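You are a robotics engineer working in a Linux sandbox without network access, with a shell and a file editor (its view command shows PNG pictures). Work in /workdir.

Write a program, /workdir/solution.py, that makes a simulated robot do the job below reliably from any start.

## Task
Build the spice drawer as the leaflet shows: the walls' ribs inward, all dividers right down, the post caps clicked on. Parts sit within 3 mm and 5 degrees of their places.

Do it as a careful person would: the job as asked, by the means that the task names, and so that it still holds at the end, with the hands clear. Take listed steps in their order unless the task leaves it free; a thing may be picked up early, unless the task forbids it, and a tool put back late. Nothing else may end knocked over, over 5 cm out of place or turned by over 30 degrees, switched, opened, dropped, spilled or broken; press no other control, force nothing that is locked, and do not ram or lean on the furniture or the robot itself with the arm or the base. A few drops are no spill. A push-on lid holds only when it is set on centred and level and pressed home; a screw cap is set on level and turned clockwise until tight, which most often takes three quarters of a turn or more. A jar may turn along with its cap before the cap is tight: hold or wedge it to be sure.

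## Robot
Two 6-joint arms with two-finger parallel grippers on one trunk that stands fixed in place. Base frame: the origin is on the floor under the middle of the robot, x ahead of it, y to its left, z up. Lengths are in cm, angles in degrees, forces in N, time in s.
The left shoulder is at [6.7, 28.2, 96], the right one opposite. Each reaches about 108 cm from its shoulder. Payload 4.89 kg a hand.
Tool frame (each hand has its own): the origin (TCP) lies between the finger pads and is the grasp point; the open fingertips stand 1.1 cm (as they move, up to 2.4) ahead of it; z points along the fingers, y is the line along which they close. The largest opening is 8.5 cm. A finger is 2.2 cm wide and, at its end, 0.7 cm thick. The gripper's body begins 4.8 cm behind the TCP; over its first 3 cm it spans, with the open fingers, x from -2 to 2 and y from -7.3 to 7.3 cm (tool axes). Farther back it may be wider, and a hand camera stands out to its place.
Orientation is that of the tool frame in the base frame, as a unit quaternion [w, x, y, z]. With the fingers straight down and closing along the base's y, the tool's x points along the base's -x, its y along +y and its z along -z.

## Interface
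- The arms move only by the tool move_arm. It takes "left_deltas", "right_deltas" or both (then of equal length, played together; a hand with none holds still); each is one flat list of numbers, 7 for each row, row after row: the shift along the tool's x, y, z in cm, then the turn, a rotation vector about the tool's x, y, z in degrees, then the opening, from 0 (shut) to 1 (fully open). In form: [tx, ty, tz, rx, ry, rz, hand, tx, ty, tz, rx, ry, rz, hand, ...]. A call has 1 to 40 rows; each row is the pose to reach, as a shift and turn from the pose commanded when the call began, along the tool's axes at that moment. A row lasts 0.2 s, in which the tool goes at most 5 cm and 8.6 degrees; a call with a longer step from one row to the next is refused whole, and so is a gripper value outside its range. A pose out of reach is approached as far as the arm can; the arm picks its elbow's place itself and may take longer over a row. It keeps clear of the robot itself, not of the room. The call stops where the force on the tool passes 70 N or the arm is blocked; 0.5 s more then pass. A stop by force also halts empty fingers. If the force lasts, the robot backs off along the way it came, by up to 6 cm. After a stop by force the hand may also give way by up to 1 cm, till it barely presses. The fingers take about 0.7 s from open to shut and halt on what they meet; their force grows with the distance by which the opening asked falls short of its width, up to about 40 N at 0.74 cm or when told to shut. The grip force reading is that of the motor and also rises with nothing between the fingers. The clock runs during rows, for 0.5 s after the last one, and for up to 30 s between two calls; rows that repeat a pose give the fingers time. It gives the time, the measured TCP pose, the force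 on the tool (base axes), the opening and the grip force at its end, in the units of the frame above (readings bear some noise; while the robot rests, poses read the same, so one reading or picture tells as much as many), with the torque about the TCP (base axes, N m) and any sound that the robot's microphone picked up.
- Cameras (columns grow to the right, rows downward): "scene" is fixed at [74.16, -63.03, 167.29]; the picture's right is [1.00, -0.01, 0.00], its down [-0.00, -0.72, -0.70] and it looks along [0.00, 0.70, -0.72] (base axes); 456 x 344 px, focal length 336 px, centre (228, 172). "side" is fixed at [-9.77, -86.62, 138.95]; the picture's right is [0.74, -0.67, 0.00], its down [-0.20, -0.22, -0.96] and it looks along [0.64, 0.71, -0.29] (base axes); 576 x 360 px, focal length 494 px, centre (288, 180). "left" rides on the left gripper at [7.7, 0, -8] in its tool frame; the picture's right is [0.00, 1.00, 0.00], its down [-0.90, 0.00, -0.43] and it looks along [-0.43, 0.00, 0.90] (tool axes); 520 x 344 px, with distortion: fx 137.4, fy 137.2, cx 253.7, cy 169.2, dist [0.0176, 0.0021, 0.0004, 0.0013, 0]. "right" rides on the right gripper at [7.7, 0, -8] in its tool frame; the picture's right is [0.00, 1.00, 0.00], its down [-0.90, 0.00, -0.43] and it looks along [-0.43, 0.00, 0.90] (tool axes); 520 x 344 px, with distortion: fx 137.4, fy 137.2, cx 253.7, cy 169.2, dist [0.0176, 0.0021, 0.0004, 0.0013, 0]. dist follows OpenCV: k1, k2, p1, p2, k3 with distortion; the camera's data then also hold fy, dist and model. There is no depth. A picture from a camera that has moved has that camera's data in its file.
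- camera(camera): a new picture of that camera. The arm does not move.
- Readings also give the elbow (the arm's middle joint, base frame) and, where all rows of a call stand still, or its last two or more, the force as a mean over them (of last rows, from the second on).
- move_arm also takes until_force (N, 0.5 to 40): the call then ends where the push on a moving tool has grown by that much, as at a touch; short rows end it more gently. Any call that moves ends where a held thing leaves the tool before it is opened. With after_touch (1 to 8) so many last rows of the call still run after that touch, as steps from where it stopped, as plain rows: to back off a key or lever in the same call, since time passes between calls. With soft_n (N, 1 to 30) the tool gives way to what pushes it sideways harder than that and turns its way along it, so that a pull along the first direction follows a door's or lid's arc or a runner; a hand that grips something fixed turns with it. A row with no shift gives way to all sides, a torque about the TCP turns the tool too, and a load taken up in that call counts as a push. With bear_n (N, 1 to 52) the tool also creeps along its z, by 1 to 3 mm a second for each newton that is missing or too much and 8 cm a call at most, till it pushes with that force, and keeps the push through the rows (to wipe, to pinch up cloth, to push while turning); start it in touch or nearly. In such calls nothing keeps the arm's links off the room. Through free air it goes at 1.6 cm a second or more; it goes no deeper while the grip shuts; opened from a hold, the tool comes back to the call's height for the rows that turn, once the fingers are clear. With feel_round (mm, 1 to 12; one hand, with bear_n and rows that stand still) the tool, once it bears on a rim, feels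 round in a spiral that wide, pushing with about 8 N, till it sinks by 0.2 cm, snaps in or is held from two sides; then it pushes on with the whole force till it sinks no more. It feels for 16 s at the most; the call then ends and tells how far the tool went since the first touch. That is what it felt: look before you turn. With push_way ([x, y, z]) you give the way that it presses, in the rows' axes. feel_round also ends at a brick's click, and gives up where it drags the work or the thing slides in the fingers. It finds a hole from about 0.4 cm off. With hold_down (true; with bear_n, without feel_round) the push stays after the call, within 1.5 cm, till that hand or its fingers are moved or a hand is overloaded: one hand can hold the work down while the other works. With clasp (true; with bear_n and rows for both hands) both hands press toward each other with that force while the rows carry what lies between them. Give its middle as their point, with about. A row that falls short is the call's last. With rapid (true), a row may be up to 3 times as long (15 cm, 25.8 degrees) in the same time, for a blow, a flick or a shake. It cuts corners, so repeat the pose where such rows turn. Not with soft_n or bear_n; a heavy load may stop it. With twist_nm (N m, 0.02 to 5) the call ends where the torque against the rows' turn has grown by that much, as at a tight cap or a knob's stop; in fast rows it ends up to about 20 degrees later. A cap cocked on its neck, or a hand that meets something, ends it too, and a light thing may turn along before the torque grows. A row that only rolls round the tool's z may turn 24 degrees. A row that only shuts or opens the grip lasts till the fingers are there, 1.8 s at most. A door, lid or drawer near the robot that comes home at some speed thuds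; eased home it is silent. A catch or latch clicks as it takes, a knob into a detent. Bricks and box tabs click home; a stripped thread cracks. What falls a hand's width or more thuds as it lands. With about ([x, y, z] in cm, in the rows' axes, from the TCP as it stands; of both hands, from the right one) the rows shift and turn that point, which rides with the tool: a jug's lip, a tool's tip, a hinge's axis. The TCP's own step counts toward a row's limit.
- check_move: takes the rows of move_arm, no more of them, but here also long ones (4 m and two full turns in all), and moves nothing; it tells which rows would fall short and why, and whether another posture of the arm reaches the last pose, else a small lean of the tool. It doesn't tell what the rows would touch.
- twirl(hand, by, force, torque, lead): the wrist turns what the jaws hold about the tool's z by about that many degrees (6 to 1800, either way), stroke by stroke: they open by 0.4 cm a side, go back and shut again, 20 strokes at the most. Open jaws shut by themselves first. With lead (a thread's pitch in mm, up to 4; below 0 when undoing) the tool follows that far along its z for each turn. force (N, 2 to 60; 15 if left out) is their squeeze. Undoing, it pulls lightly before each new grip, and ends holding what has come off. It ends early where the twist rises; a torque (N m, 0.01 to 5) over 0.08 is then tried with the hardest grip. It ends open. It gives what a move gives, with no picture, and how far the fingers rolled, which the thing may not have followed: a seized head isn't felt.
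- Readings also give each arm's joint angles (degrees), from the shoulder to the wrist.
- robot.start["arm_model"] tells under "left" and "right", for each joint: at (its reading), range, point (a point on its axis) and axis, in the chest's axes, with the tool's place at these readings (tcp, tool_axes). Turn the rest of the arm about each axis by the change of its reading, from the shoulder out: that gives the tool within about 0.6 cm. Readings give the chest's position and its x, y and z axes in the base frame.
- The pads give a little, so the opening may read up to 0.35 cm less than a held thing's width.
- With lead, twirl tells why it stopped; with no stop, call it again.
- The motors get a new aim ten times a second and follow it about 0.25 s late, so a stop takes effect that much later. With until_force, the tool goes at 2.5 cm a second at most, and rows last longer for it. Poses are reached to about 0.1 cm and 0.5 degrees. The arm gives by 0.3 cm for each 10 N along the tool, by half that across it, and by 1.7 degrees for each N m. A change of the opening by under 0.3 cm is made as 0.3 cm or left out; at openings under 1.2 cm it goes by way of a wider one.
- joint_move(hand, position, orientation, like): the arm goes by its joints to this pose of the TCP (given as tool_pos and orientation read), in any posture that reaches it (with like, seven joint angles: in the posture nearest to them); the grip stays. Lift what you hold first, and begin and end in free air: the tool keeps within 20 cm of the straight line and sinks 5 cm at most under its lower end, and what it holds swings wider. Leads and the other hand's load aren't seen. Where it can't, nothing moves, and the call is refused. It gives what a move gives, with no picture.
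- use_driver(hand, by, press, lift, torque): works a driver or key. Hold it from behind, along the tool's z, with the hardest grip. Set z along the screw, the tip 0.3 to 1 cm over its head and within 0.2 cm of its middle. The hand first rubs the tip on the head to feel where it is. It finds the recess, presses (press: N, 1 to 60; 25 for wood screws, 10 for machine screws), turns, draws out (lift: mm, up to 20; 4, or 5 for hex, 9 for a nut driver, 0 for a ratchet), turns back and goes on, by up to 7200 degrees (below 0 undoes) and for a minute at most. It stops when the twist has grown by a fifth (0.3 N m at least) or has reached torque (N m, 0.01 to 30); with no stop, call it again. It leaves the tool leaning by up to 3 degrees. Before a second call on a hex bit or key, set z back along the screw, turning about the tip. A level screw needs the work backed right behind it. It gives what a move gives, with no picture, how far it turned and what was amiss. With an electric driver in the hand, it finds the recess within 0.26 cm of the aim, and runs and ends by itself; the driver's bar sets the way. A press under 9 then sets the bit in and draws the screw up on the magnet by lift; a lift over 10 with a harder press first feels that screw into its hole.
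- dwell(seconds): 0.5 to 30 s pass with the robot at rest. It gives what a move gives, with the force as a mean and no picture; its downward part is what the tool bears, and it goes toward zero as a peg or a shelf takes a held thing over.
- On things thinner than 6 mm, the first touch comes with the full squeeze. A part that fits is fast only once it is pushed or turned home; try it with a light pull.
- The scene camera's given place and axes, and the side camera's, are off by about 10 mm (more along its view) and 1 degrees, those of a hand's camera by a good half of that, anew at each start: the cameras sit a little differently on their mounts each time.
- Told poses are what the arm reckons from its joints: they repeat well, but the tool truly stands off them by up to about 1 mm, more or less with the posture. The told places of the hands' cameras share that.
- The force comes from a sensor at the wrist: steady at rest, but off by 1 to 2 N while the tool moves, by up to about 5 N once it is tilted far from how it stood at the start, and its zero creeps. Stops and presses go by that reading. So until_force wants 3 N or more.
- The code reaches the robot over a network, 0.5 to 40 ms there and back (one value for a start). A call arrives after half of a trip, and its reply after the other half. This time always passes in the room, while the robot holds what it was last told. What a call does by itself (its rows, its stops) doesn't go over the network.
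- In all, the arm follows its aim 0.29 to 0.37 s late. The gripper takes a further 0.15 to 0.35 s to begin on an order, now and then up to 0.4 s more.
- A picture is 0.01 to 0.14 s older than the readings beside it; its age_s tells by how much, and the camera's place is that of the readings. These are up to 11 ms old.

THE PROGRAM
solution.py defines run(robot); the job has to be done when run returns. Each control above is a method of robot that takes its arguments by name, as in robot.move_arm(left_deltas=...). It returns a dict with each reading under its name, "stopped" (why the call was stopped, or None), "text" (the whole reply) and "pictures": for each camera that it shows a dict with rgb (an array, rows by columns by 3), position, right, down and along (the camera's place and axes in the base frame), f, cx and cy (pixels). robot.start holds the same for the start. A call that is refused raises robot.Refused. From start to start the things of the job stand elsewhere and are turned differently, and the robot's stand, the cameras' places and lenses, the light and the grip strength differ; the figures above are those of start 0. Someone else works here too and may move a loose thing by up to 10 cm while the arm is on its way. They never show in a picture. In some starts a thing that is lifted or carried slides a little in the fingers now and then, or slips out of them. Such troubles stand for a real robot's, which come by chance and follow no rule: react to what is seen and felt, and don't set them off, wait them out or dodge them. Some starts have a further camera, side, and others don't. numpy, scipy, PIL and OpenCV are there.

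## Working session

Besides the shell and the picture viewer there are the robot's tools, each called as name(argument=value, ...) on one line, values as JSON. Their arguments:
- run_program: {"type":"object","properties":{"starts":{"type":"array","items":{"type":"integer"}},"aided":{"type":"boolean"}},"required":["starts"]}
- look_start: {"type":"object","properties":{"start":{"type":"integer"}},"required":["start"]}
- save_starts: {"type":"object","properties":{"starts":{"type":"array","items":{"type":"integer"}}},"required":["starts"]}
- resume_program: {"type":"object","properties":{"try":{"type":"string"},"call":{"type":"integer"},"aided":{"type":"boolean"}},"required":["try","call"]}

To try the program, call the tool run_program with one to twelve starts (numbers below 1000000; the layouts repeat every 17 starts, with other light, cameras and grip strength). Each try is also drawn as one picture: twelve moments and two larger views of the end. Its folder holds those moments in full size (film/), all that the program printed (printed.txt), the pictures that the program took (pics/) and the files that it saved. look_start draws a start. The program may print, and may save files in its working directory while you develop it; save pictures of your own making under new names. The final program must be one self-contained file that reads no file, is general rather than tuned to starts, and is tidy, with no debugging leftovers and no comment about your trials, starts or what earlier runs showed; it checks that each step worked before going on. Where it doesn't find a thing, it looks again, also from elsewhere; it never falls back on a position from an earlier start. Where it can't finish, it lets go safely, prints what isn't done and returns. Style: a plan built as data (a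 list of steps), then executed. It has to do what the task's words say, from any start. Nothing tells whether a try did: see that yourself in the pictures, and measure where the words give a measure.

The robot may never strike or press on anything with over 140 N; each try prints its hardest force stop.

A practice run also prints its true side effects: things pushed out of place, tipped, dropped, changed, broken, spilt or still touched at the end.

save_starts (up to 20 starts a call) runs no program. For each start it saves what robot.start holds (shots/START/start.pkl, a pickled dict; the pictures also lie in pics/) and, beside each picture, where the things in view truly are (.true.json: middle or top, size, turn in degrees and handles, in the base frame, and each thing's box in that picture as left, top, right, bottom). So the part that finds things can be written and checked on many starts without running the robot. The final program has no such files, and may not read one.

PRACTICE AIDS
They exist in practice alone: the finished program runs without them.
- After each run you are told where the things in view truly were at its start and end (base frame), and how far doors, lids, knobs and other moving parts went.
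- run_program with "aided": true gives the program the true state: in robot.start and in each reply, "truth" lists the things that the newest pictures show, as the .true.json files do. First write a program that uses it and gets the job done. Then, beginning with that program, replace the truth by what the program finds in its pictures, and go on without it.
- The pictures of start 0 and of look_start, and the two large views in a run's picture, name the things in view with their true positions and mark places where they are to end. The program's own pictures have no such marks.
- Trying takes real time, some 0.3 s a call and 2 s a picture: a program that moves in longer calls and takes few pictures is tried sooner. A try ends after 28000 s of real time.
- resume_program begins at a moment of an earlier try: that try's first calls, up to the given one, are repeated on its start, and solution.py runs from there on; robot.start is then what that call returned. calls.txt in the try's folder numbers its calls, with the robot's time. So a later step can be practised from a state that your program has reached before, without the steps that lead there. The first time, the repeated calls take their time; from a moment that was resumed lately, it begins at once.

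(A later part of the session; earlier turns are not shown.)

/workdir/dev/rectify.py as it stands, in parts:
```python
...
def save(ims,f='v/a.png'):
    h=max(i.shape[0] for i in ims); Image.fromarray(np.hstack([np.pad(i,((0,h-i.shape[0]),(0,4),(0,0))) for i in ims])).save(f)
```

run_program(starts=[163,164,165,166,167,168,169,170,171,172,173,174], aided=false)

```text
start 163: the program ran to its end; ended at 1870 s after 924 calls; force stops 0; side effects: none; picture: runs/039_start163/film.png
truly, at the start (base frame, cm): corner post middle [64.7, 28.2, 95.5], turned -158.0 degrees; corner post middle [60.0, -15.5, 95.5], turned -85.0 degrees; corner post middle [63.8, 39.0, 95.9], turned -90.0 degrees; corner post middle [63.8, -23.0, 95.9], turned -90.0 degrees; long wall middle [84.3, 40.6, 95.1], turned 0.0 degrees; short wall middle [84.3, -28.3, 95.1], turned 180.0 degrees; long wall middle [84.3, 44.2, 95.1], turned 0.0 degrees; short wall middle [84.3, -31.9, 95.1], turned 180.0 degrees; long divider middle [84.3, 29.5, 94.1], turned 0.0 degrees; long divider middle [84.3, 33.1, 94.1], turned 0.0 degrees; long divider middle [84.3, 36.7, 94.1], turned 0.0 degrees; cross divider middle [84.3, -13.5, 94.1], turned 0.0 degrees; cross divider middle [84.3, -17.1, 94.1], turned 0.0 degrees; cross divider middle [84.3, -20.7, 94.1], turned 0.0 degrees; cross divider middle [84.3, -24.3, 94.1], turned 0.0 degrees; post cap middle [70.9, 50.6, 91.6], turned 40.0 degrees
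truly, at the end (base frame, cm): corner post middle [89.1, 23.1, 95.9], turned 90.0 degrees; corner post middle [89.2, -6.9, 95.9], turned 0.0 degrees; corner post middle [65.1, 23.0, 95.9], turned 0.0 degrees; corner post middle [65.2, -7.0, 95.9], turned 179.0 degrees; long wall middle [65.5, 8.1, 96.1], turned -90.0 degrees; short wall middle [77.2, 22.7, 96.1], turned -180.0 degrees; long wall middle [88.8, 8.1, 96.1], turned 90.0 degrees; short wall middle [77.3, -6.6, 96.1], turned 0.0 degrees; long divider middle [77.2, 8.0, 95.1], turned 90.0 degrees; long divider middle [83.0, 8.1, 95.1], turned 90.0 degrees; long divider middle [71.4, 8.0, 95.1], turned 90.0 degrees; cross divider middle [77.2, 11.0, 95.1], turned 0.0 degrees; cross divider middle [77.2, 16.8, 95.1], turned 0.0 degrees; cross divider middle [77.2, 5.2, 95.1], turned 0.0 degrees; cross divider middle [77.3, -0.7, 95.1], turned 0.0 degrees; post cap middle [65.1, 23.0, 100.3], turned -78.0 degrees

start 164: the program ran to its end; ended at 2580 s after 1193 calls; force stops 0; side effects: none; picture: runs/039_start164/film.png
truly, at the start (base frame, cm): corner post middle [65.4, 17.9, 95.5], turned 91.0 degrees; corner post middle [65.9, -23.1, 95.5], turned -40.0 degrees; corner post middle [68.8, 29.0, 95.9], turned -90.0 degrees; corner post middle [72.6, -31.7, 95.5], turned 54.0 degrees; long wall middle [89.3, 30.6, 95.1], turned 0.0 degrees; short wall middle [89.3, -38.3, 95.1], turned 180.0 degrees; long wall middle [89.3, 34.2, 95.1], turned 0.0 degrees; short wall middle [89.3, -41.9, 95.1], turned 180.0 degrees; long divider middle [89.3, 19.5, 94.1], turned 0.0 degrees; long divider middle [89.3, 23.1, 94.1], turned 0.0 degrees; long divider middle [89.4, 26.6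, 94.1], turned 0.0 degrees; cross divider middle [89.3, -23.5, 94.1], turned 0.0 degrees; cross divider middle [89.3, -27.1, 94.1], turned 0.0 degrees; cross divider middle [89.3, -30.7, 94.1], turned 0.0 degrees; cross divider middle [89.3, -34.3, 94.1], turned 0.0 degrees; post cap middle [66.1, 36.8, 91.6], turned 175.0 degrees
truly, at the end (base frame, cm): corner post middle [90.7, 13.0, 95.9], turned 180.0 degrees; corner post middle [90.7, -17.0, 95.9], turned 2.0 degrees; corner post middle [66.8, 13.0, 95.9], turned -90.0 degrees; corner post middle [66.7, -17.0, 95.9], turned -1.0 degrees; long wall middle [67.1, -1.9, 96.1], turned -90.0 degrees; short wall middle [78.8, 12.6, 96.1], turned -180.0 degrees; long wall middle [90.3, -1.9, 96.1], turned 90.0 degrees; short wall middle [78.7, -16.7, 96.1], turned 0.0 degrees; long divider middle [78.8, -2.0, 95.1], turned -90.0 degrees; long divider middle [72.9, -2.0, 95.1], turned -90.0 degrees; long divider middle [84.5, -2.0, 95.1], turned -90.0 degrees; cross divider middle [80.3, -21.1, 93.3], turned -3.0 degrees; cross divider middle [78.7, -4.8, 95.1], turned 0.0 degrees; cross divider middle [78.8, 1.0, 95.1], turned 0.0 degrees; cross divider middle [78.7, -10.7, 95.1], turned 180.0 degrees; post cap middle [66.8, 13.0, 100.3], turned -22.0 degrees
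Stopped, as no hand can take a cross divider from where it lies. Not done: slide in the cross dividers; look the drawer over; push the drawer back to where the base lay

start 165: the program ran to its end; ended at 1704 s after 833 calls; force stops 0; side effects: none; picture: runs/039_start165/film.png
truly, at the start (base frame, cm): corner post middle [66.7, 33.4, 95.5], turned -40.0 degrees; corner post middle [75.2, -13.3, 92.4], turned 79.0 degrees; corner post middle [68.8, 44.0, 95.9], turned -90.0 degrees; corner post middle [69.0, -27.4, 92.4], turned 30.0 degrees; long wall middle [89.3, 45.6, 95.1], turned 0.0 degrees; short wall middle [89.3, -23.3, 95.1], turned 180.0 degrees; long wall middle [89.3, 49.2, 95.1], turned 0.0 degrees; short wall middle [89.3, -26.9, 95.1], turned 180.0 degrees; long divider middle [89.3, 34.5, 94.1], turned 0.0 degrees; long divider middle [89.3, 38.1, 94.1], turned 0.0 degrees; long divider middle [89.3, 41.7, 94.1], turned 0.0 degrees; cross divider middle [89.3, -8.5, 94.1], turned 0.0 degrees; cross divider middle [89.4, -12.1, 94.1], turned 0.0 degrees; cross divider middle [89.4, -15.9, 94.1], turned 0.0 degrees; cross divider middle [89.3, -19.3, 94.1], turned 0.0 degrees; post cap middle [75.8, 54.3, 91.6], turned -42.0 degrees
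truly, at the end (base frame, cm): corner post middle [70.2, 27.8, 95.9], turned -89.0 degrees; corner post middle [70.1, -2.1, 95.9], turned 89.0 degrees; corner post middle [94.2, 27.8, 95.9], turned 180.0 degrees; corner post middle [94.1, -2.2, 95.9], turned 180.0 degrees; long wall middle [93.8, 12.9, 96.1], turned 90.0 degrees; short wall middle [82.3, 27.5, 96.1], turned -180.0 degrees; long wall middle [70.6, 12.8, 96.1], turned -90.0 degrees; short wall middle [82.2, -1.8, 96.1], turned 0.0 degrees; long divider middle [82.2, 12.9, 95.1], turned 90.0 degrees; long divider middle [76.4, 12.9, 95.1], turned 90.0 degrees; long divider middle [88.0, 12.9, 95.1], turned -90.0 degrees; cross divider middle [82.3, 21.6, 95.1], turned 0.0 degrees; cross divider middle [82.3, 15.8, 95.1], turned 0.0 degrees; cross divider middle [82.2, 10.0, 95.1], turned 0.0 degrees; cross divider middle [82.2, 4.2, 95.1], turned 0.0 degrees; post cap middle [70.2, 27.8, 100.3], turned 111.0 degrees

start 166: the program ran to its end; ended at 1736 s after 830 calls; force stops 0; side effects: none; picture: runs/039_start166/film.png
truly, at the start (base frame, cm): corner post middle [71.3, 36.3, 92.4], turned -91.0 degrees; corner post middle [63.8, -11.5, 95.9], turned -90.0 degrees; corner post middle [63.8, 44.0, 95.9], turned -90.0 degrees; corner post middle [64.5, -22.0, 95.5], turned 73.0 degrees; long wall middle [84.3, 45.6, 95.1], turned 0.0 degrees; short wall middle [84.3, -23.3, 95.1], turned 180.0 degrees; long wall middle [84.3, 49.2, 95.1], turned 0.0 degrees; short wall middle [84.3, -26.9, 95.1], turned 180.0 degrees; long divider middle [84.3, 34.5, 94.1], turned 0.0 degrees; long divider middle [84.5, 38.0, 94.1], turned 0.0 degrees; long divider middle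 [84.3, 41.7, 94.1], turned 0.0 degrees; cross divider middle [84.3, -8.5, 94.1], turned 0.0 degrees; cross divider middle [84.3, -12.1, 94.1], turned 0.0 degrees; cross divider middle [84.3, -15.7, 94.1], turned 0.0 degrees; cross divider middle [84.3, -19.3, 94.1], turned 0.0 degrees; post cap middle [77.1, 54.6, 91.6], turned 111.0 degrees
truly, at the end (base frame, cm): corner post middle [89.1, -2.0, 95.9], turned -90.0 degrees; corner post middle [65.1, 28.0, 95.9], turned -90.0 degrees; corner post middle [89.1, 28.0, 95.9], turned 0.0 degrees; corner post middle [65.1, -2.0, 95.9], turned 0.0 degrees; long wall middle [65.5, 13.0, 96.1], turned -90.0 degrees; short wall middle [77.2, 27.7, 96.1], turned -180.0 degrees; long wall middle [88.8, 13.1, 96.1], turned 90.0 degrees; short wall middle [77.2, -1.6, 96.1], turned 0.0 degrees; long divider middle [77.1, 13.0, 95.1], turned 90.0 degrees; long divider middle [82.9, 13.0, 95.1], turned 90.0 degrees; long divider middle [71.3, 13.0, 95.1], turned 90.0 degrees; cross divider middle [77.2, 21.8, 95.1], turned 0.0 degrees; cross divider middle [77.2, 10.2, 95.1], turned 0.0 degrees; cross divider middle [77.2, 16.0, 95.1], turned 0.0 degrees; cross divider middle [77.2, 4.3, 95.1], turned 0.0 degrees; post cap middle [65.1, 28.0, 100.3], turned 22.0 degrees

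start 167: the program ran to its end; ended at 1576 s after 787 calls; force stops 0; side effects: none; picture: runs/039_start167/film.png
truly, at the start (base frame, cm): corner post middle [67.9, 22.1, 92.4], turned -13.0 degrees; corner post middle [68.8, -20.1, 95.5], turned 41.0 degrees; corner post middle [63.8, 34.0, 95.9], turned -90.0 degrees; corner post middle [62.6, -39.2, 92.4], turned 120.0 degrees; long wall middle [84.3, 35.6, 95.1], turned 0.0 degrees; short wall middle [84.3, -33.3, 95.1], turned 180.0 degrees; long wall middle [84.3, 39.2, 95.1], turned 0.0 degrees; short wall middle [84.3, -36.9, 95.1], turned 180.0 degrees; long divider middle [84.3, 24.5, 94.1], turned -1.0 degrees; long divider middle [83.8, 28.1, 94.1], turned 0.0 degrees; long divider middle [84.3, 31.7, 94.1], turned 0.0 degrees; cross divider middle [84.3, -18.5, 94.1], turned 0.0 degrees; cross divider middle [84.3, -22.1, 94.1], turned 0.0 degrees; cross divider middle [84.3, -25.7, 94.1], turned 0.0 degrees; cross divider middle [84.3, -29.3, 94.1], turned 0.0 degrees; post cap middle [66.5, 44.3, 91.6], turned 116.0 degrees
truly, at the end (base frame, cm): corner post middle [65.4, 18.0, 95.9], turned 2.0 degrees; corner post middle [89.3, -12.1, 95.9], turned 180.0 degrees; corner post middle [89.4, 17.9, 95.9], turned 0.0 degrees; corner post middle [65.3, -12.0, 95.9], turned -3.0 degrees; long wall middle [89.0, 3.0, 96.1], turned 90.0 degrees; short wall middle [77.5, 17.7, 96.1], turned 180.0 degrees; long wall middle [65.8, 3.0, 96.1], turned -90.0 degrees; short wall middle [77.4, -11.7, 96.1], turned 0.0 degrees; long divider middle [83.2, 3.0, 95.1], turned -90.0 degrees; long divider middle [77.4, 3.0, 95.1], turned 90.0 degrees; long divider middle [71.6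, 3.0, 95.1], turned 90.0 degrees; cross divider middle [77.4, 0.1, 95.1], turned 0.0 degrees; cross divider middle [77.5, 5.9, 95.1], turned 0.0 degrees; cross divider middle [77.5, 11.8, 95.1], turned 0.0 degrees; cross divider middle [77.4, -5.7, 95.1], turned 0.0 degrees; post cap middle [65.4, 18.0, 100.3], turned -93.0 degrees

start 168: the program ran to its end; ended at 2289 s after 1143 calls; force stops 0; side effects: none; picture: runs/039_start168/film.png
truly, at the start (base frame, cm): corner post middle [61.7, 23.5, 95.5], turned 34.0 degrees; corner post middle [64.2, -16.1, 93.8], turned 173.0 degrees; corner post middle [63.8, 34.0, 95.9], turned -90.0 degrees; corner post middle [63.8, -28.0, 95.9], turned -90.0 degrees; long wall middle [84.3, 35.6, 95.1], turned 0.0 degrees; short wall middle [84.3, -33.3, 95.1], turned 180.0 degrees; long wall middle [84.3, 39.2, 95.1], turned 0.0 degrees; short wall middle [84.3, -36.9, 95.1], turned 180.0 degrees; long divider middle [84.3, 24.5, 94.1], turned 0.0 degrees; long divider middle [84.3, 28.1, 94.1], turned 0.0 degrees; long divider middle [84.3, 31.7, 94.1], turned 0.0 degrees; cross divider middle [84.3, -18.5, 94.1], turned 0.0 degrees; cross divider middle [84.3, -22.1, 94.1], turned 0.0 degrees; cross divider middle [84.3, -25.7, 94.1], turned 0.0 degrees; cross divider middle [84.3, -29.3, 94.1], turned 0.0 degrees; post cap middle [71.6, 44.7, 91.6], turned 17.0 degrees
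truly, at the end (base frame, cm): corner post middle [89.2, 18.1, 95.9], turned 90.0 degrees; corner post middle [89.2, -12.0, 95.9], turned 90.0 degrees; corner post middle [65.2, 18.0, 95.9], turned -89.0 degrees; corner post middle [65.2, -12.0, 95.9], turned -93.0 degrees; long wall middle [65.6, 3.1, 96.1], turned -90.0 degrees; short wall middle [77.3, 17.7, 96.1], turned -180.0 degrees; long wall middle [88.9, 3.1, 96.1], turned 90.0 degrees; short wall middle [77.3, -11.7, 96.1], turned 0.0 degrees; long divider middle [83.0, 3.0, 95.1], turned -90.0 degrees; long divider middle [77.2, 3.1, 95.1], turned 90.0 degrees; long divider middle [71.4, 3.1, 95.1], turned 90.0 degrees; cross divider middle [77.3, -5.6, 95.1], turned 0.0 degrees; cross divider middle [77.3, 6.0, 95.1], turned 0.0 degrees; cross divider middle [77.3, 11.8, 95.1], turned 0.0 degrees; cross divider middle [77.3, 0.2, 95.1], turned -180.0 degrees; post cap middle [89.2, 18.1, 100.3], turned 92.0 degrees

start 169: the program ran to its end; ended at 1804 s after 889 calls; force stops 0; side effects: none; picture: runs/039_start169/film.png
truly, at the start (base frame, cm): corner post middle [68.6, 18.1, 95.1], turned 92.0 degrees; corner post middle [62.6, -27.8, 95.5], turned 174.0 degrees; corner post middle [63.8, 24.0, 95.9], turned -90.0 degrees; corner post middle [68.2, -44.0, 95.5], turned 163.0 degrees; long wall middle [84.3, 25.6, 95.1], turned 0.0 degrees; short wall middle [84.3, -43.3, 95.1], turned 180.0 degrees; long wall middle [84.3, 29.2, 95.1], turned 0.0 degrees; short wall middle [84.3, -46.9, 95.1], turned 180.0 degrees; long divider middle [84.3, 14.5, 94.1], turned 0.0 degrees; long divider middle [84.7, 18.1, 94.1], turned 0.0 degrees; long divider middle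 [84.3, 21.7, 94.1], turned 0.0 degrees; cross divider middle [84.3, -28.5, 94.1], turned 0.0 degrees; cross divider middle [84.3, -32.1, 94.1], turned 0.0 degrees; cross divider middle [84.3, -35.7, 94.1], turned 0.0 degrees; cross divider middle [84.3, -39.3, 94.1], turned 0.0 degrees; post cap middle [71.1, 34.3, 91.6], turned 131.0 degrees
truly, at the end (base frame, cm): corner post middle [89.1, 8.0, 95.9], turned 90.0 degrees; corner post middle [89.1, -22.1, 95.9], turned -90.0 degrees; corner post middle [65.1, 8.0, 95.9], turned -90.0 degrees; corner post middle [65.1, -22.0, 95.9], turned 87.0 degrees; long wall middle [65.5, -6.9, 96.1], turned -90.0 degrees; short wall middle [77.2, -21.7, 96.1], turned 0.0 degrees; long wall middle [88.8, -7.0, 96.1], turned 90.0 degrees; short wall middle [77.2, 7.7, 96.1], turned -180.0 degrees; long divider middle [83.0, -7.0, 95.1], turned -90.0 degrees; long divider middle [71.4, -7.0, 95.1], turned -90.0 degrees; long divider middle [77.2, -7.0, 95.1], turned -90.0 degrees; cross divider middle [77.2, 1.8, 95.1], turned 0.0 degrees; cross divider middle [77.2, -4.0, 95.1], turned 0.0 degrees; cross divider middle [77.2, -15.6, 95.1], turned 0.0 degrees; cross divider middle [77.2, -9.8, 95.1], turned 0.0 degrees; post cap middle [65.1, 8.0, 100.3], turned 145.0 degrees

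start 170: the program ran to its end; ended at 1652 s after 833 calls; force stops 0; side effects: none; picture: runs/039_start170/film.png
truly, at the start (base frame, cm): corner post middle [64.7, 28.4, 95.5], turned -40.0 degrees; corner post middle [62.5, -12.4, 95.5], turned -6.0 degrees; corner post middle [63.8, 39.0, 95.9], turned -90.0 degrees; corner post middle [63.8, -23.0, 95.9], turned -90.0 degrees; long wall middle [84.3, 40.6, 95.1], turned 0.0 degrees; short wall middle [84.3, -28.3, 95.1], turned 180.0 degrees; long wall middle [84.3, 44.2, 95.1], turned 0.0 degrees; short wall middle [84.3, -31.9, 95.1], turned 180.0 degrees; long divider middle [84.3, 29.5, 94.1], turned 0.0 degrees; long divider middle [84.3, 33.1, 94.1], turned 0.0 degrees; long divider middle [84.3, 36.7, 94.1], turned 0.0 degrees; cross divider middle [84.3, -13.5, 94.1], turned 0.0 degrees; cross divider middle [84.3, -17.1, 94.1], turned 0.0 degrees; cross divider middle [84.3, -20.7, 94.1], turned 0.0 degrees; cross divider middle [84.3, -24.3, 94.1], turned 0.0 degrees; post cap middle [65.9, 51.6, 91.6], turned 171.0 degrees
truly, at the end (base frame, cm): corner post middle [65.2, -7.0, 95.9], turned -93.0 degrees; corner post middle [89.2, 23.0, 95.9], turned 90.0 degrees; corner post middle [65.2, 23.0, 95.9], turned 0.0 degrees; corner post middle [89.2, -7.1, 95.9], turned 0.0 degrees; long wall middle [65.6, 8.1, 96.1], turned -90.0 degrees; short wall middle [77.3, 22.7, 96.1], turned -180.0 degrees; long wall middle [88.9, 8.1, 96.1], turned 90.0 degrees; short wall middle [77.3, -6.7, 96.1], turned 0.0 degrees; long divider middle [83.1, 8.1, 95.1], turned -90.0 degrees; long divider middle [77.3, 8.0, 95.1], turned 90.0 degrees; long divider middle [71.5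, 8.0, 95.1], turned 90.0 degrees; cross divider middle [77.3, 5.2, 95.1], turned 0.0 degrees; cross divider middle [77.3, -0.6, 95.1], turned 0.0 degrees; cross divider middle [77.3, 16.8, 95.1], turned 0.0 degrees; cross divider middle [77.3, 11.0, 95.1], turned 0.0 degrees; post cap middle [65.2, 23.0, 100.3], turned -159.0 degrees

start 171: the program ran to its end; ended at 1620 s after 808 calls; force stops 0; side effects: none; picture: runs/039_start171/film.png
truly, at the start (base frame, cm): corner post middle [67.1, 11.4, 93.3], turned -138.0 degrees; corner post middle [73.1, -27.9, 92.7], turned -71.0 degrees; corner post middle [69.8, 31.4, 95.5], turned -74.0 degrees; corner post middle [68.0, -45.3, 92.4], turned 0.0 degrees; long wall middle [89.3, 25.6, 95.1], turned 0.0 degrees; short wall middle [89.3, -43.3, 95.1], turned 180.0 degrees; long wall middle [89.3, 29.2, 95.1], turned 0.0 degrees; short wall middle [89.3, -46.9, 95.1], turned 180.0 degrees; long divider middle [89.3, 14.5, 94.1], turned 0.0 degrees; long divider middle [89.3, 18.1, 94.1], turned 0.0 degrees; long divider middle [89.3, 21.7, 94.1], turned 0.0 degrees; cross divider middle [89.3, -28.5, 94.1], turned 0.0 degrees; cross divider middle [89.3, -32.1, 94.1], turned 0.0 degrees; cross divider middle [89.3, -35.7, 94.1], turned 0.0 degrees; cross divider middle [89.3, -39.3, 94.1], turned 0.0 degrees; post cap middle [78.8, 38.2, 91.6], turned 70.0 degrees
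truly, at the end (base frame, cm): corner post middle [94.1, -22.1, 95.9], turned -90.0 degrees; corner post middle [94.1, 8.0, 95.9], turned -180.0 degrees; corner post middle [70.1, 8.0, 95.9], turned -90.0 degrees; corner post middle [70.1, -22.1, 95.9], turned 88.0 degrees; long wall middle [93.8, -7.0, 96.1], turned 90.0 degrees; short wall middle [82.2, 7.6, 96.1], turned -180.0 degrees; long wall middle [70.5, -7.0, 96.1], turned -90.0 degrees; short wall middle [82.2, -21.7, 96.1], turned 0.0 degrees; long divider middle [88.0, -7.0, 95.1], turned 90.0 degrees; long divider middle [76.4, -7.0, 95.1], turned -90.0 degrees; long divider middle [82.2, -7.0, 95.1], turned -90.0 degrees; cross divider middle [82.2, -15.7, 95.1], turned 0.0 degrees; cross divider middle [82.2, -9.8, 95.1], turned 0.0 degrees; cross divider middle [82.2, -4.0, 95.1], turned 0.0 degrees; cross divider middle [82.2, 1.8, 95.1], turned 0.0 degrees; post cap middle [70.1, 8.0, 100.3], turned 174.0 degrees

start 172: the program ran to its end; ended at 1636 s after 787 calls; force stops 0; side effects: none; picture: runs/039_start172/film.png
truly, at the start (base frame, cm): corner post middle [59.8, 26.7, 95.5], turned -25.0 degrees; corner post middle [69.1, -23.5, 95.5], turned 177.0 degrees; corner post middle [63.8, 34.0, 95.9], turned -90.0 degrees; corner post middle [68.5, -31.5, 95.5], turned -137.0 degrees; long wall middle [84.3, 35.6, 95.1], turned 0.0 degrees; short wall middle [84.3, -33.3, 95.1], turned 180.0 degrees; long wall middle [84.3, 39.2, 95.1], turned 0.0 degrees; short wall middle [84.3, -36.9, 95.1], turned 180.0 degrees; long divider middle [84.3, 24.5, 94.1], turned 0.0 degrees; long divider middle [84.3, 28.1, 94.1], turned 0.0 degrees; long divider middle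 [84.3, 31.7, 94.1], turned 0.0 degrees; cross divider middle [84.3, -18.5, 94.1], turned 0.0 degrees; cross divider middle [84.3, -22.1, 94.1], turned 0.0 degrees; cross divider middle [84.3, -25.7, 94.1], turned 0.0 degrees; cross divider middle [84.3, -29.3, 94.1], turned 0.0 degrees; post cap middle [71.2, 46.9, 91.6], turned -40.0 degrees
truly, at the end (base frame, cm): corner post middle [89.1, 17.9, 95.9], turned 90.0 degrees; corner post middle [89.1, -12.1, 95.9], turned 0.0 degrees; corner post middle [65.1, 18.0, 95.9], turned -89.0 degrees; corner post middle [65.0, -12.0, 95.9], turned 178.0 degrees; long wall middle [88.8, 2.9, 96.1], turned 90.0 degrees; short wall middle [77.2, 17.6, 96.1], turned 180.0 degrees; long wall middle [65.5, 3.0, 96.1], turned -90.0 degrees; short wall middle [77.1, -11.8, 96.1], turned 0.0 degrees; long divider middle [82.9, 2.9, 95.1], turned -90.0 degrees; long divider middle [71.3, 2.9, 95.1], turned 90.0 degrees; long divider middle [77.1, 2.9, 95.1], turned 90.0 degrees; cross divider middle [77.2, 0.1, 95.1], turned 0.0 degrees; cross divider middle [77.2, 5.9, 95.1], turned 0.0 degrees; cross divider middle [77.2, 11.7, 95.1], turned 0.0 degrees; cross divider middle [77.2, -5.8, 95.1], turned 0.0 degrees; post cap middle [65.1, 18.0, 100.3], turned -24.0 degrees

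start 173: the program ran to its end; ended at 1588 s after 805 calls; force stops 0; side effects: none; picture: runs/039_start173/film.png
truly, at the start (base frame, cm): corner post middle [68.9, 22.3, 93.3], turned -162.0 degrees; corner post middle [70.6, -22.4, 92.8], turned -87.0 degrees; corner post middle [72.0, 43.6, 95.5], turned 172.0 degrees; corner post middle [71.0, -27.5, 92.9], turned 0.0 degrees; long wall middle [84.3, 35.6, 95.1], turned 0.0 degrees; short wall middle [84.3, -33.3, 95.1], turned 180.0 degrees; long wall middle [84.3, 39.2, 95.1], turned 0.0 degrees; short wall middle [84.3, -36.9, 95.1], turned 180.0 degrees; long divider middle [84.3, 24.5, 94.1], turned 0.0 degrees; long divider middle [84.3, 28.1, 94.1], turned 0.0 degrees; long divider middle [84.3, 31.7, 94.1], turned 0.0 degrees; cross divider middle [84.3, -18.5, 94.1], turned 0.0 degrees; cross divider middle [86.7, -22.1, 94.1], turned 0.0 degrees; cross divider middle [84.3, -25.6, 94.1], turned 0.0 degrees; cross divider middle [84.5, -29.3, 94.1], turned 0.0 degrees; post cap middle [66.1, 39.8, 91.6], turned -174.0 degrees
truly, at the end (base frame, cm): corner post middle [89.3, -12.0, 95.9], turned -90.0 degrees; corner post middle [65.3, 18.0, 95.9], turned -89.0 degrees; corner post middle [89.4, 18.0, 95.9], turned 0.0 degrees; corner post middle [65.3, -11.9, 95.9], turned -3.0 degrees; long wall middle [65.7, 3.1, 96.1], turned -90.0 degrees; short wall middle [77.4, 17.7, 96.1], turned -180.0 degrees; long wall middle [89.0, 3.1, 96.1], turned 90.0 degrees; short wall middle [77.4, -11.6, 96.1], turned 0.0 degrees; long divider middle [83.2, 3.1, 95.1], turned -90.0 degrees; long divider middle [77.4, 3.1, 95.1], turned 90.0 degrees; long divider middle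 [71.6, 3.0, 95.1], turned 90.0 degrees; cross divider middle [77.4, 0.2, 95.1], turned 0.0 degrees; cross divider middle [77.4, -5.6, 95.1], turned 0.0 degrees; cross divider middle [77.4, 6.0, 95.1], turned 0.0 degrees; cross divider middle [77.4, 11.8, 95.1], turned 0.0 degrees; post cap middle [65.3, 18.0, 100.3], turned -56.0 degrees

start 174: the program ran to its end; ended at 1673 s after 825 calls; force stops 0; side effects: none; picture: runs/039_start174/film.png
truly, at the start (base frame, cm): corner post middle [63.8, 27.5, 95.9], turned -90.0 degrees; corner post middle [70.5, -21.4, 92.9], turned -90.0 degrees; corner post middle [63.8, 34.0, 95.9], turned -90.0 degrees; corner post middle [64.4, -32.1, 95.5], turned 34.0 degrees; long wall middle [84.3, 35.6, 95.1], turned 0.0 degrees; short wall middle [84.3, -33.3, 95.1], turned 180.0 degrees; long wall middle [84.3, 39.2, 95.1], turned 0.0 degrees; short wall middle [84.3, -36.9, 95.1], turned 180.0 degrees; long divider middle [84.3, 24.5, 94.1], turned 0.0 degrees; long divider middle [84.3, 28.1, 94.1], turned 0.0 degrees; long divider middle [84.3, 31.7, 94.1], turned 0.0 degrees; cross divider middle [84.3, -18.5, 94.1], turned 0.0 degrees; cross divider middle [85.9, -22.2, 94.1], turned 0.0 degrees; cross divider middle [84.3, -25.7, 94.1], turned 0.0 degrees; cross divider middle [84.3, -29.3, 94.1], turned 0.0 degrees; post cap middle [62.7, 39.2, 91.6], turned -8.0 degrees
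truly, at the end (base frame, cm): corner post middle [65.2, 18.0, 95.9], turned -88.0 degrees; corner post middle [65.2, -12.0, 95.9], turned -92.0 degrees; corner post middle [89.2, 18.1, 95.9], turned -90.0 degrees; corner post middle [89.2, -11.9, 95.9], turned 90.0 degrees; long wall middle [88.9, 3.2, 96.1], turned 90.0 degrees; short wall middle [77.3, 17.7, 96.1], turned -180.0 degrees; long wall middle [65.6, 3.1, 96.1], turned -90.0 degrees; short wall middle [77.3, -11.6, 96.1], turned 0.0 degrees; long divider middle [83.0, 3.1, 95.1], turned -90.0 degrees; long divider middle [77.2, 3.1, 95.1], turned 90.0 degrees; long divider middle [71.4, 3.1, 95.1], turned 90.0 degrees; cross divider middle [77.3, 0.2, 95.1], turned 0.0 degrees; cross divider middle [77.3, -5.6, 95.1], turned 0.0 degrees; cross divider middle [77.3, 11.9, 95.1], turned 0.0 degrees; cross divider middle [77.3, 6.0, 95.1], turned 0.0 degrees; post cap middle [65.2, 18.0, 100.3], turned 56.0 degrees
```

View /workdir/runs/039_start164/film.png

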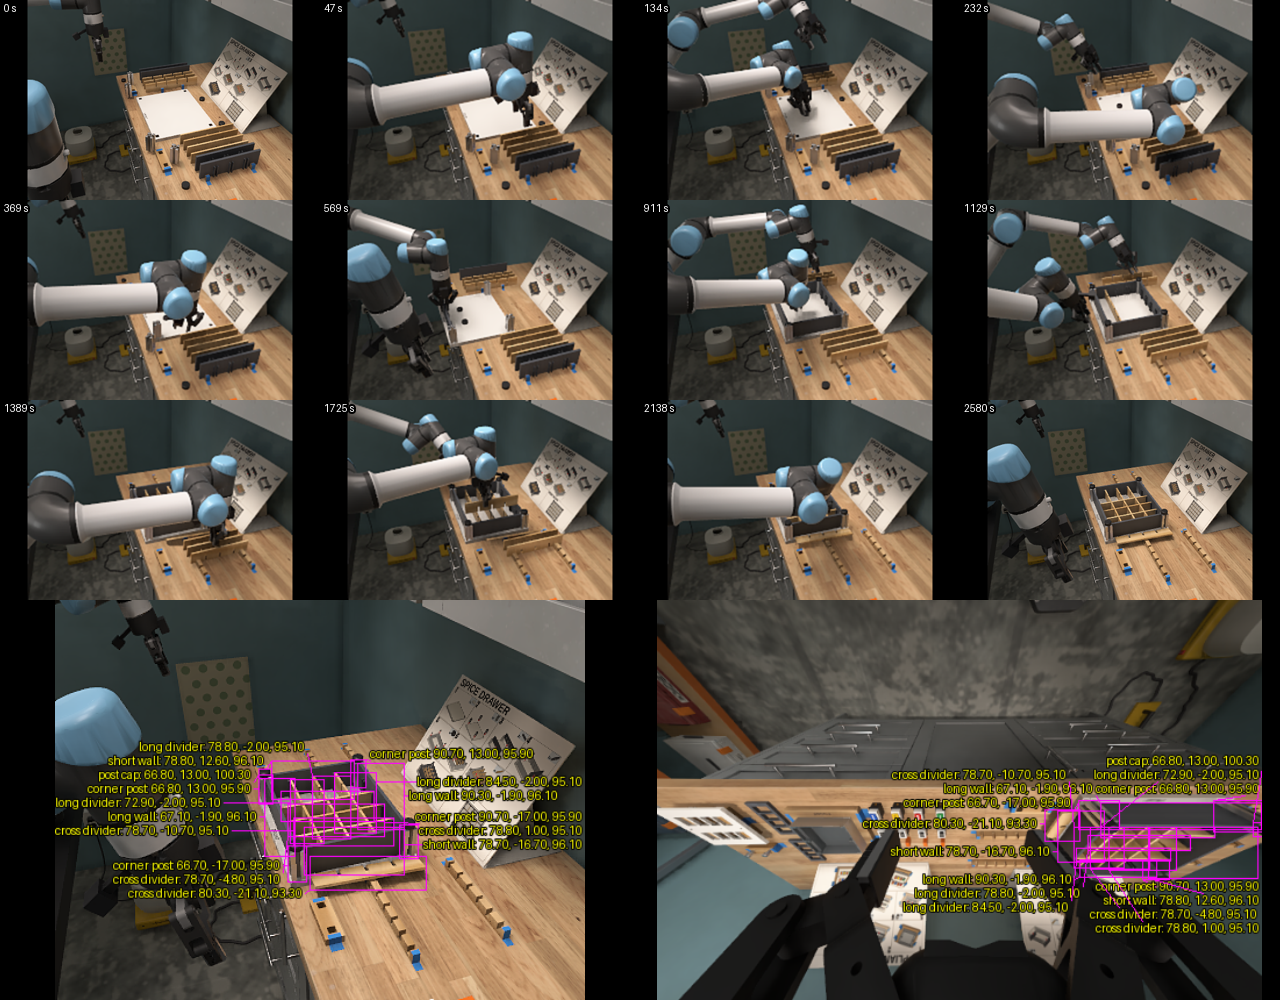

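```bash
cd /workdir; python - <<'EOF'
from PIL import Image, ImageDraw
import glob
im=Image.new('RGB',(1560,1032))
for k,s in enumerate(range(163,175)):
    f=sorted(glob.glob(f'/workdir/runs/039_start{s}/film/*'))[-1]
    a=Image.open(f).convert('RGB')
    if k==0: print(a.size)
    w,h=a.size; a=a.crop((int(w*.25),int(h*.15),int(w*.9),int(h*.9))).resize((390,344),Image.LANCZOS); ImageDraw.Draw(a).text((3,3),str(s),fill=(255,255,0)); im.paste(a,((k%4)*390,(k//4)*344))
im.save('v/a.png')
fs=sorted(glob.glob('/workdir/runs/039_start164/pics/*.png'),key=lambda f:int(f.split('/')[-1].split('_')[0]))
print([f.split('/')[-1][:-4] for f in fs[-16:]])
im=Image.new('RGB',(1560,1032))
for k,f in enumerate([f for f in fs if 'right' in f][-9:]): im.paste(Image.open(f).convert('RGB'),((k%3)*520,(k//3)*344))
im.save('v/b.png')
EOF
```

```text
(640, 400)
['1226_left', '1228_left', '1230_left', '1233_left', '1236_right', '1238_right', '1240_right', '1242_right', '1244_right', '1246_right', '1248_right', '1250_right', '1252_right', '1254_right', '1257_right', '1259_right']
```

View /workdir/v/a.png

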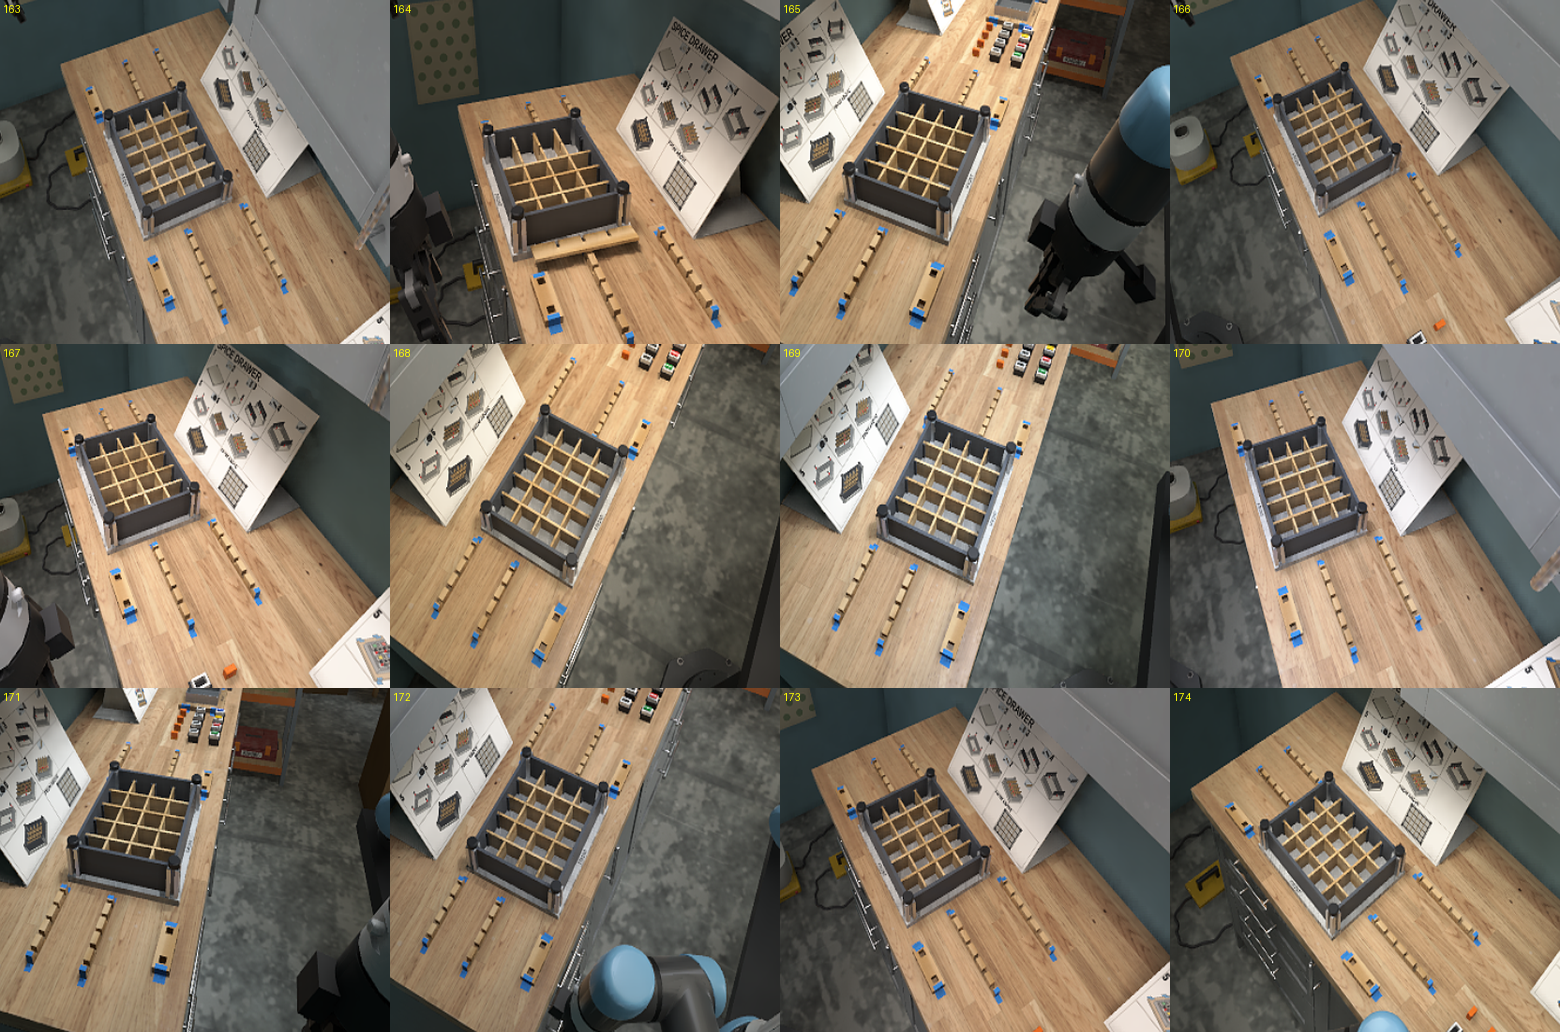

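View /workdir/v/b.png

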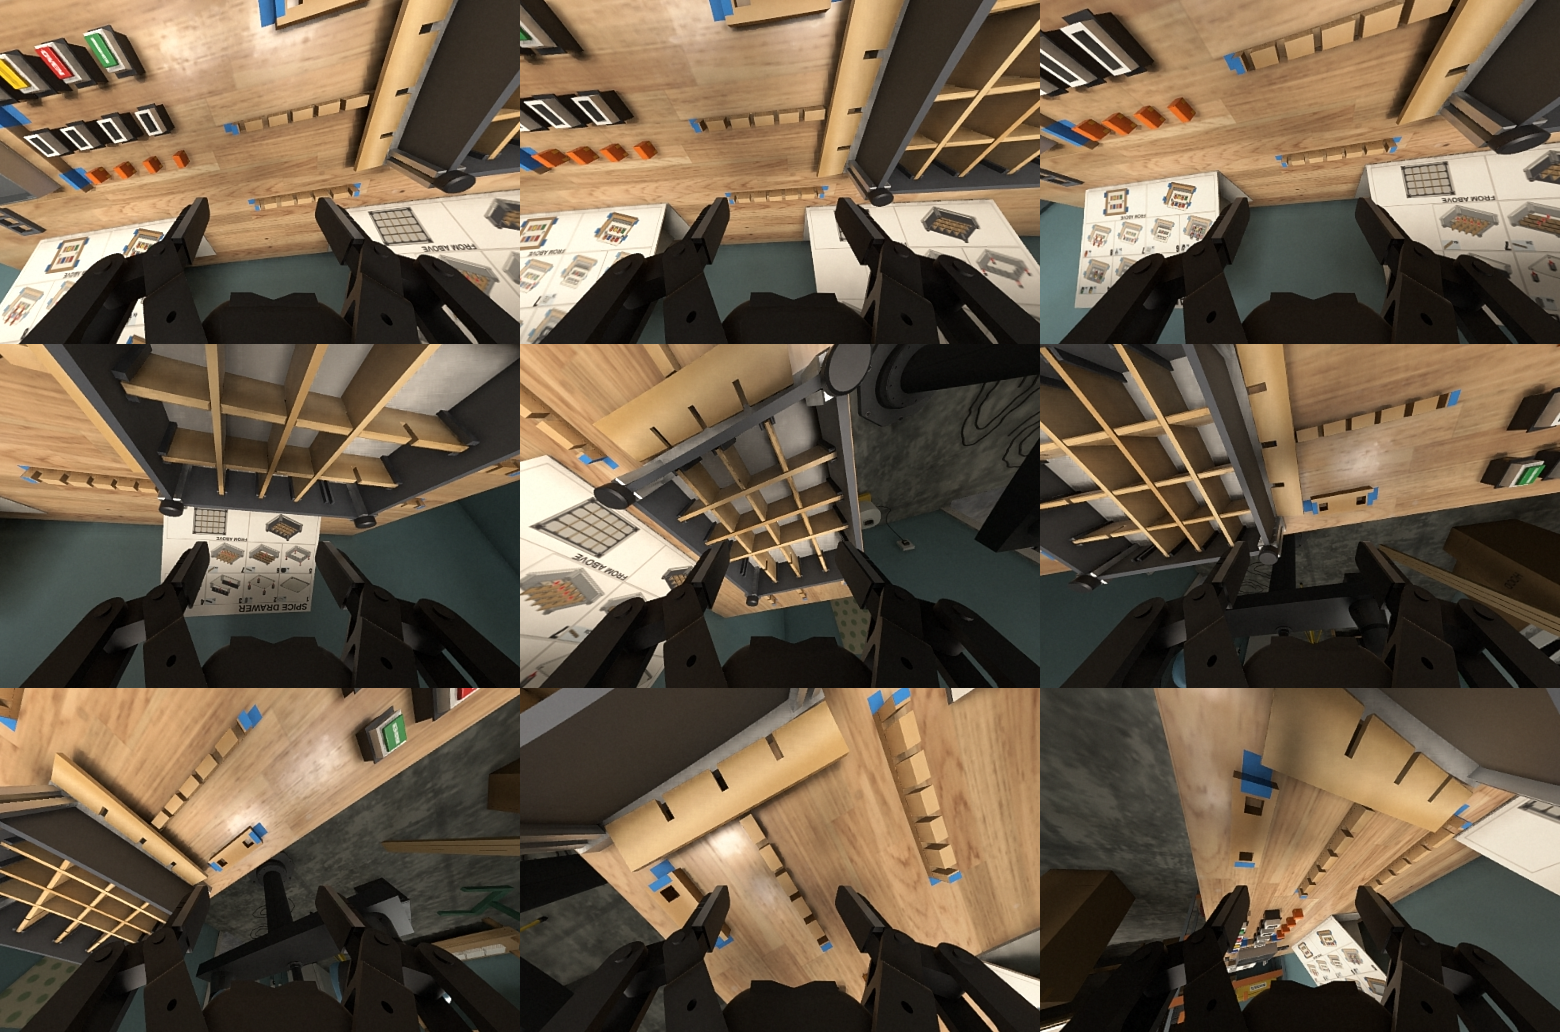

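```bash
cd /workdir; export OMP_NUM_THREADS=1 OPENBLAS_NUM_THREADS=1; cat dev/t_mock.py | head -50; cat /tmp/res.sh; ls dev; cat dev/x_res.py 2>/dev/null; cat dev/x_drop.py; ls runs/039_start164/pics | grep png | sort -n | head -30 | tr '\n' ' '; ls runs/039_start164/pics | grep png | sort -n | tail -26 | tr '\n' ' '; cat runs/039_start164/pics/1259_right.json
```

```text
__name__='x'; exec(open('/workdir/dev/t_plan.py').read())
import traceback
class Mock:
    Refused=KeyError
    def __init__(s,n):
        s.start=pickle.load(open(f'/workdir/shots/{n}/start.pkl','rb')); s.T={a:Arm(s,a).pose for a in('left','right')}; s.t=0; s.B=None; s.width=0
    def move_arm(s,**k):
        a='left' if 'left_deltas' in k else 'right'; r=np.array(k[a+'_deltas']).reshape(-1,7); P=s.T[a]@from_twist(r[:,:6])
        d=to_twist(between(np.array([s.T[a],*P[:-1]]),P)); assert length(d[:,:3]).max()<5 and length(d[:,3:]).max()<8.6,d
        s.T[a]=P[-1]; s.t+=.2*len(r)+.5; q=Rotation.from_matrix(P[-1][:3,:3]).as_quat()
        return {a+'_tool_pos':spot(P[-1]),a+'_orientation':np.roll(q,1),a+'_finger_gap':r[-1,6]*8.5 or s.width,'stopped':None,'clock':s.t,'text':'heard: snap'}
    def camera(s,camera):
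        p=dict(s.start['pictures'][camera]); C=s.T[camera]@CAMERA
        p.update(right=C[:3,0],down=C[:3,1],along=C[:3,2],position=spot(C)); return {'pictures':{camera:p}}
class MB(Builder):
    def get_bearings(s):
        S=scene(s.n); s.base,s.layout,s.fixed,s.parts=S.base,S.layout,S.fixed,S.parts
        for p in s.parts: p.pose=shift(z=max(91-lowest(p.boxes),0))@p.pose
        for a in s.arms: s.park(a); s.shoot(a)
    def locate(s,*a): pass
    def measure(s,part,doubt,views,*a):
        if len(views)<2: s.notes.append(f'1view:{part.kind.name}')
        return 1
    def find_frame(s,*a): pass
    def check(s): pass
    def clasp(s,arm,tool,width): s.robot.width=width; super().clasp(arm,tool,width)
    def route(s,arm,goal,count):
        t=time.time(); r=super().route(arm,goal,count); s.rt+=time.time()-t
        if r is not None: s.counts[count]=s.counts.get(count,0)+1
        elif count>0: s.counts[-count]=s.counts.get(-count,0)+1
        return r
for arg in sys.argv[1:]:
    n,seed=map(int,(arg+':0').split(':')[:2]); B=MB(Mock(n)); B.n=n; B.random=np.random.default_rng(seed); B.notes=[]; B.counts={}; B.rt=0; t=time.time()
    try:
        for w,a,*d in PLAN: getattr(B,a.__name__)(*d)
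    except Trouble as e:
        B.notes.append(f'FAIL {w}: {e} {[f.name for f in traceback.extract_tb(e.__traceback__)][1:]}')
        tb=e.__traceback__
        while tb.tb_next: tb=tb.tb_next
        L=tb.tb_frame.f_locals
        if 'goal' in L and 'arm' in L: B.notes.append(f"from {spot(L['arm'].aim)} to {spot(L['goal'])} room {B.room(L['arm'],np.array([L['arm'].aim,L['goal']]))} alone {B.room(L['arm'],np.array([L['arm'].aim,L['goal']]),True)} other {spot(B.other(L['arm']).aim)}")
    print(arg,'robot',round(B.robot.t),'cpu',round(time.time()-t),'route',round(B.rt),B.counts,B.notes,flush=True)
#!/bin/bash
cd /workdir; echo "$@" > v/resume.txt; python - "$@" <<'Q'
import sys,pickle,base64,zlib
d=pickle.load(open(f'/workdir/runs/{sys.argv[1]}.pkl','rb')); d['views']=[dict(mount=d['views'][k]['mount']) for k in (0,-1)]; d['truth']=None
s=open('/workdir/dev/x_res.py').read()
s=s.replace("name, first, count = open('/workdir/v/resume.txt').read().split(); d = pickle.load(open(f'/workdir/runs/{name}.pkl', 'rb'))",f"first, count = {sys.argv[2]}, {sys.argv[3]}; d = pickle.loads({pickle.dumps(d)!r})")
open('/tmp/x_res.py','w').write(s)
Q
./build.sh dev/x_log.py /tmp/x_res.py
both.sh
cam.py
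cases.py
geo.py
kin.py
lib0.py
lib1.py
load.py
mock.py
rectify.py
surv.py
t_base.py
t_base2.py
t_cal.py
t_cam.py
t_cand.py
t_cap.py
t_cap2.py
t_carry.py
t_col.py
t_dbg.py
t_det.py
t_false.py
t_feat.py
t_hole.py
t_home.py
t_mem.py
t_miss.py
t_mock.py
t_mock0.py
t_mock2.py
t_pic.py
t_pl.py
t_pl2.py
t_plan.py
t_plan2.py
t_plan3.py
t_pool.py
t_post.py
t_show.py
t_stock.py
t_sv.py
t_tmp.py
x_drop.py
x_exp.py
x_log.py
x_res.py
x_survey.py
# resume harness: restores the builder from a survey dump (v/resume.txt: dump, first plan step, number of steps)
def run(robot):
    name, first, count = open('/workdir/v/resume.txt').read().split(); d = pickle.load(open(f'/workdir/runs/{name}.pkl', 'rb')); K = {k.name: k for k in HOMES}
    spy = _Spy(robot); B = Builder(spy)
    B.layout = d['layout']; B.base = Thing(BASE, d['base1']); B.built = [(K[k], n) for k, n in d['built']]; B.base.kind = B.shape(); B.due = list(B.built)
    B.fixed = B.layout @ np.concatenate([FURNITURE, STANDS]); B.parts = [Thing(K[k], p) for k, p in d['parts1']]
    for a, v in zip(B.arms, (d['views'][0], d['views'][-1])): a.mount.pose = v['mount']; B.shoot(a)
    try:
        for _, action, *details in PLAN[int(first):int(first) + int(count)]: B.attempt(action, *details, tries=3)
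    except Trouble as e: print('FAILED', e)
    _log('END real', round(time.time() - _T0))
_DROP = dict(rng=None, left=None, arm=None, done=set())
_P = {CAP: 0.1, POST: 0.22, LONG_WALL: 0.3, SHORT_WALL: 0.3, LONG_DIVIDER: 0.33, CROSS_DIVIDER: 0.28}
_seize0 = Handler.seize
def _seize(s, arm, part, *a):
    _seize0(s, arm, part, *a)
    if _DROP['rng'] is None: _DROP['rng'] = np.random.default_rng(int(abs(s.layout[:2, 3]).sum() * 1e5) % 99991)
    rng = _DROP['rng']; key = (part.kind.name, len(s.built))
    if key not in _DROP['done'] and rng.random() < _P[part.kind]:
        _DROP.update(left=int(rng.uniform(4, 20) if rng.random() < 0.85 else rng.uniform(20, 32)), arm=arm)
    _DROP['done'].add(key)
Handler.seize = _seize
def _move(r, k):
    arm = _DROP['arm']; name = arm and arm.name + '_deltas'
    if name in k and _DROP['left'] is not None:
        rows = np.reshape(k[name], (-1, 7)); at = _DROP['left']
        if not arm.held: _DROP['left'] = None
        elif at >= len(rows): _DROP['left'] -= len(rows)
        else:
            _DROP['left'] = None
            rows = np.vstack([rows, rows[-1:], rows[-1:]])[:at + 3][:40]; rows[at:, 6] = min((arm.gap + (1.6 if arm.held.kind is POST else 0.7)) / 8.5, 1)
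            o = dict(r.move_arm(**{name: rows.ravel().tolist()})); o['stopped'] = 'DROP: the held thing left the tool'
            return o
    return r.move_arm(**k)
_attempt = Builder.attempt
def _att(s, action, *details):
    stuck, n = 0, 0
    while True:
        mark = (len(s.built), len(_DROP['done']))
        try:
            if n: s.recover(stray=stuck > 0)
            return action(s, *details)
        except Trouble:
            n += 1; stuck = stuck + 1 if mark == (len(s.built), len(_DROP['done'])) else 0
            if stuck > 2: raise
Builder.attempt = _att
000_left.png 000_right.png 000_scene.png 000_side.png 002_left.png 005_right.png 007_left.png 010_left.png 012_left.png 014_left.png 017_left.png 019_left.png 021_left.png 024_left.png 026_left.png 029_left.png 033_right.png 036_right.png 038_right.png 040_right.png 043_right.png 045_right.png 047_right.png 050_right.png 052_right.png 055_right.png 060_right.png 062_right.png 066_right.png 073_right.png 1203_right.png 1205_right.png 1208_right.png 1210_right.png 1214_left.png 1216_left.png 1218_left.png 1220_left.png 1222_left.png 1224_left.png 1226_left.png 1228_left.png 1230_left.png 1233_left.png 1236_right.png 1238_right.png 1240_right.png 1242_right.png 1244_right.png 1246_right.png 1248_right.png 1250_right.png 1252_right.png 1254_right.png 1257_right.png 1259_right.png {"position": [68.04, -19.73, 104.96], "right": [0.9183, 0.3334, 0.2138], "down": [0.0742, -0.6751, 0.7341], "along": [0.389, -0.6582, -0.6446], "f": 137.4, "cx": 253.7, "cy": 169.2, "fy": 137.2, "dist": [0.0176, 0.0021, 0.0004, 0.0013, 0], "model": "radial", "age_s": 0.03}
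```

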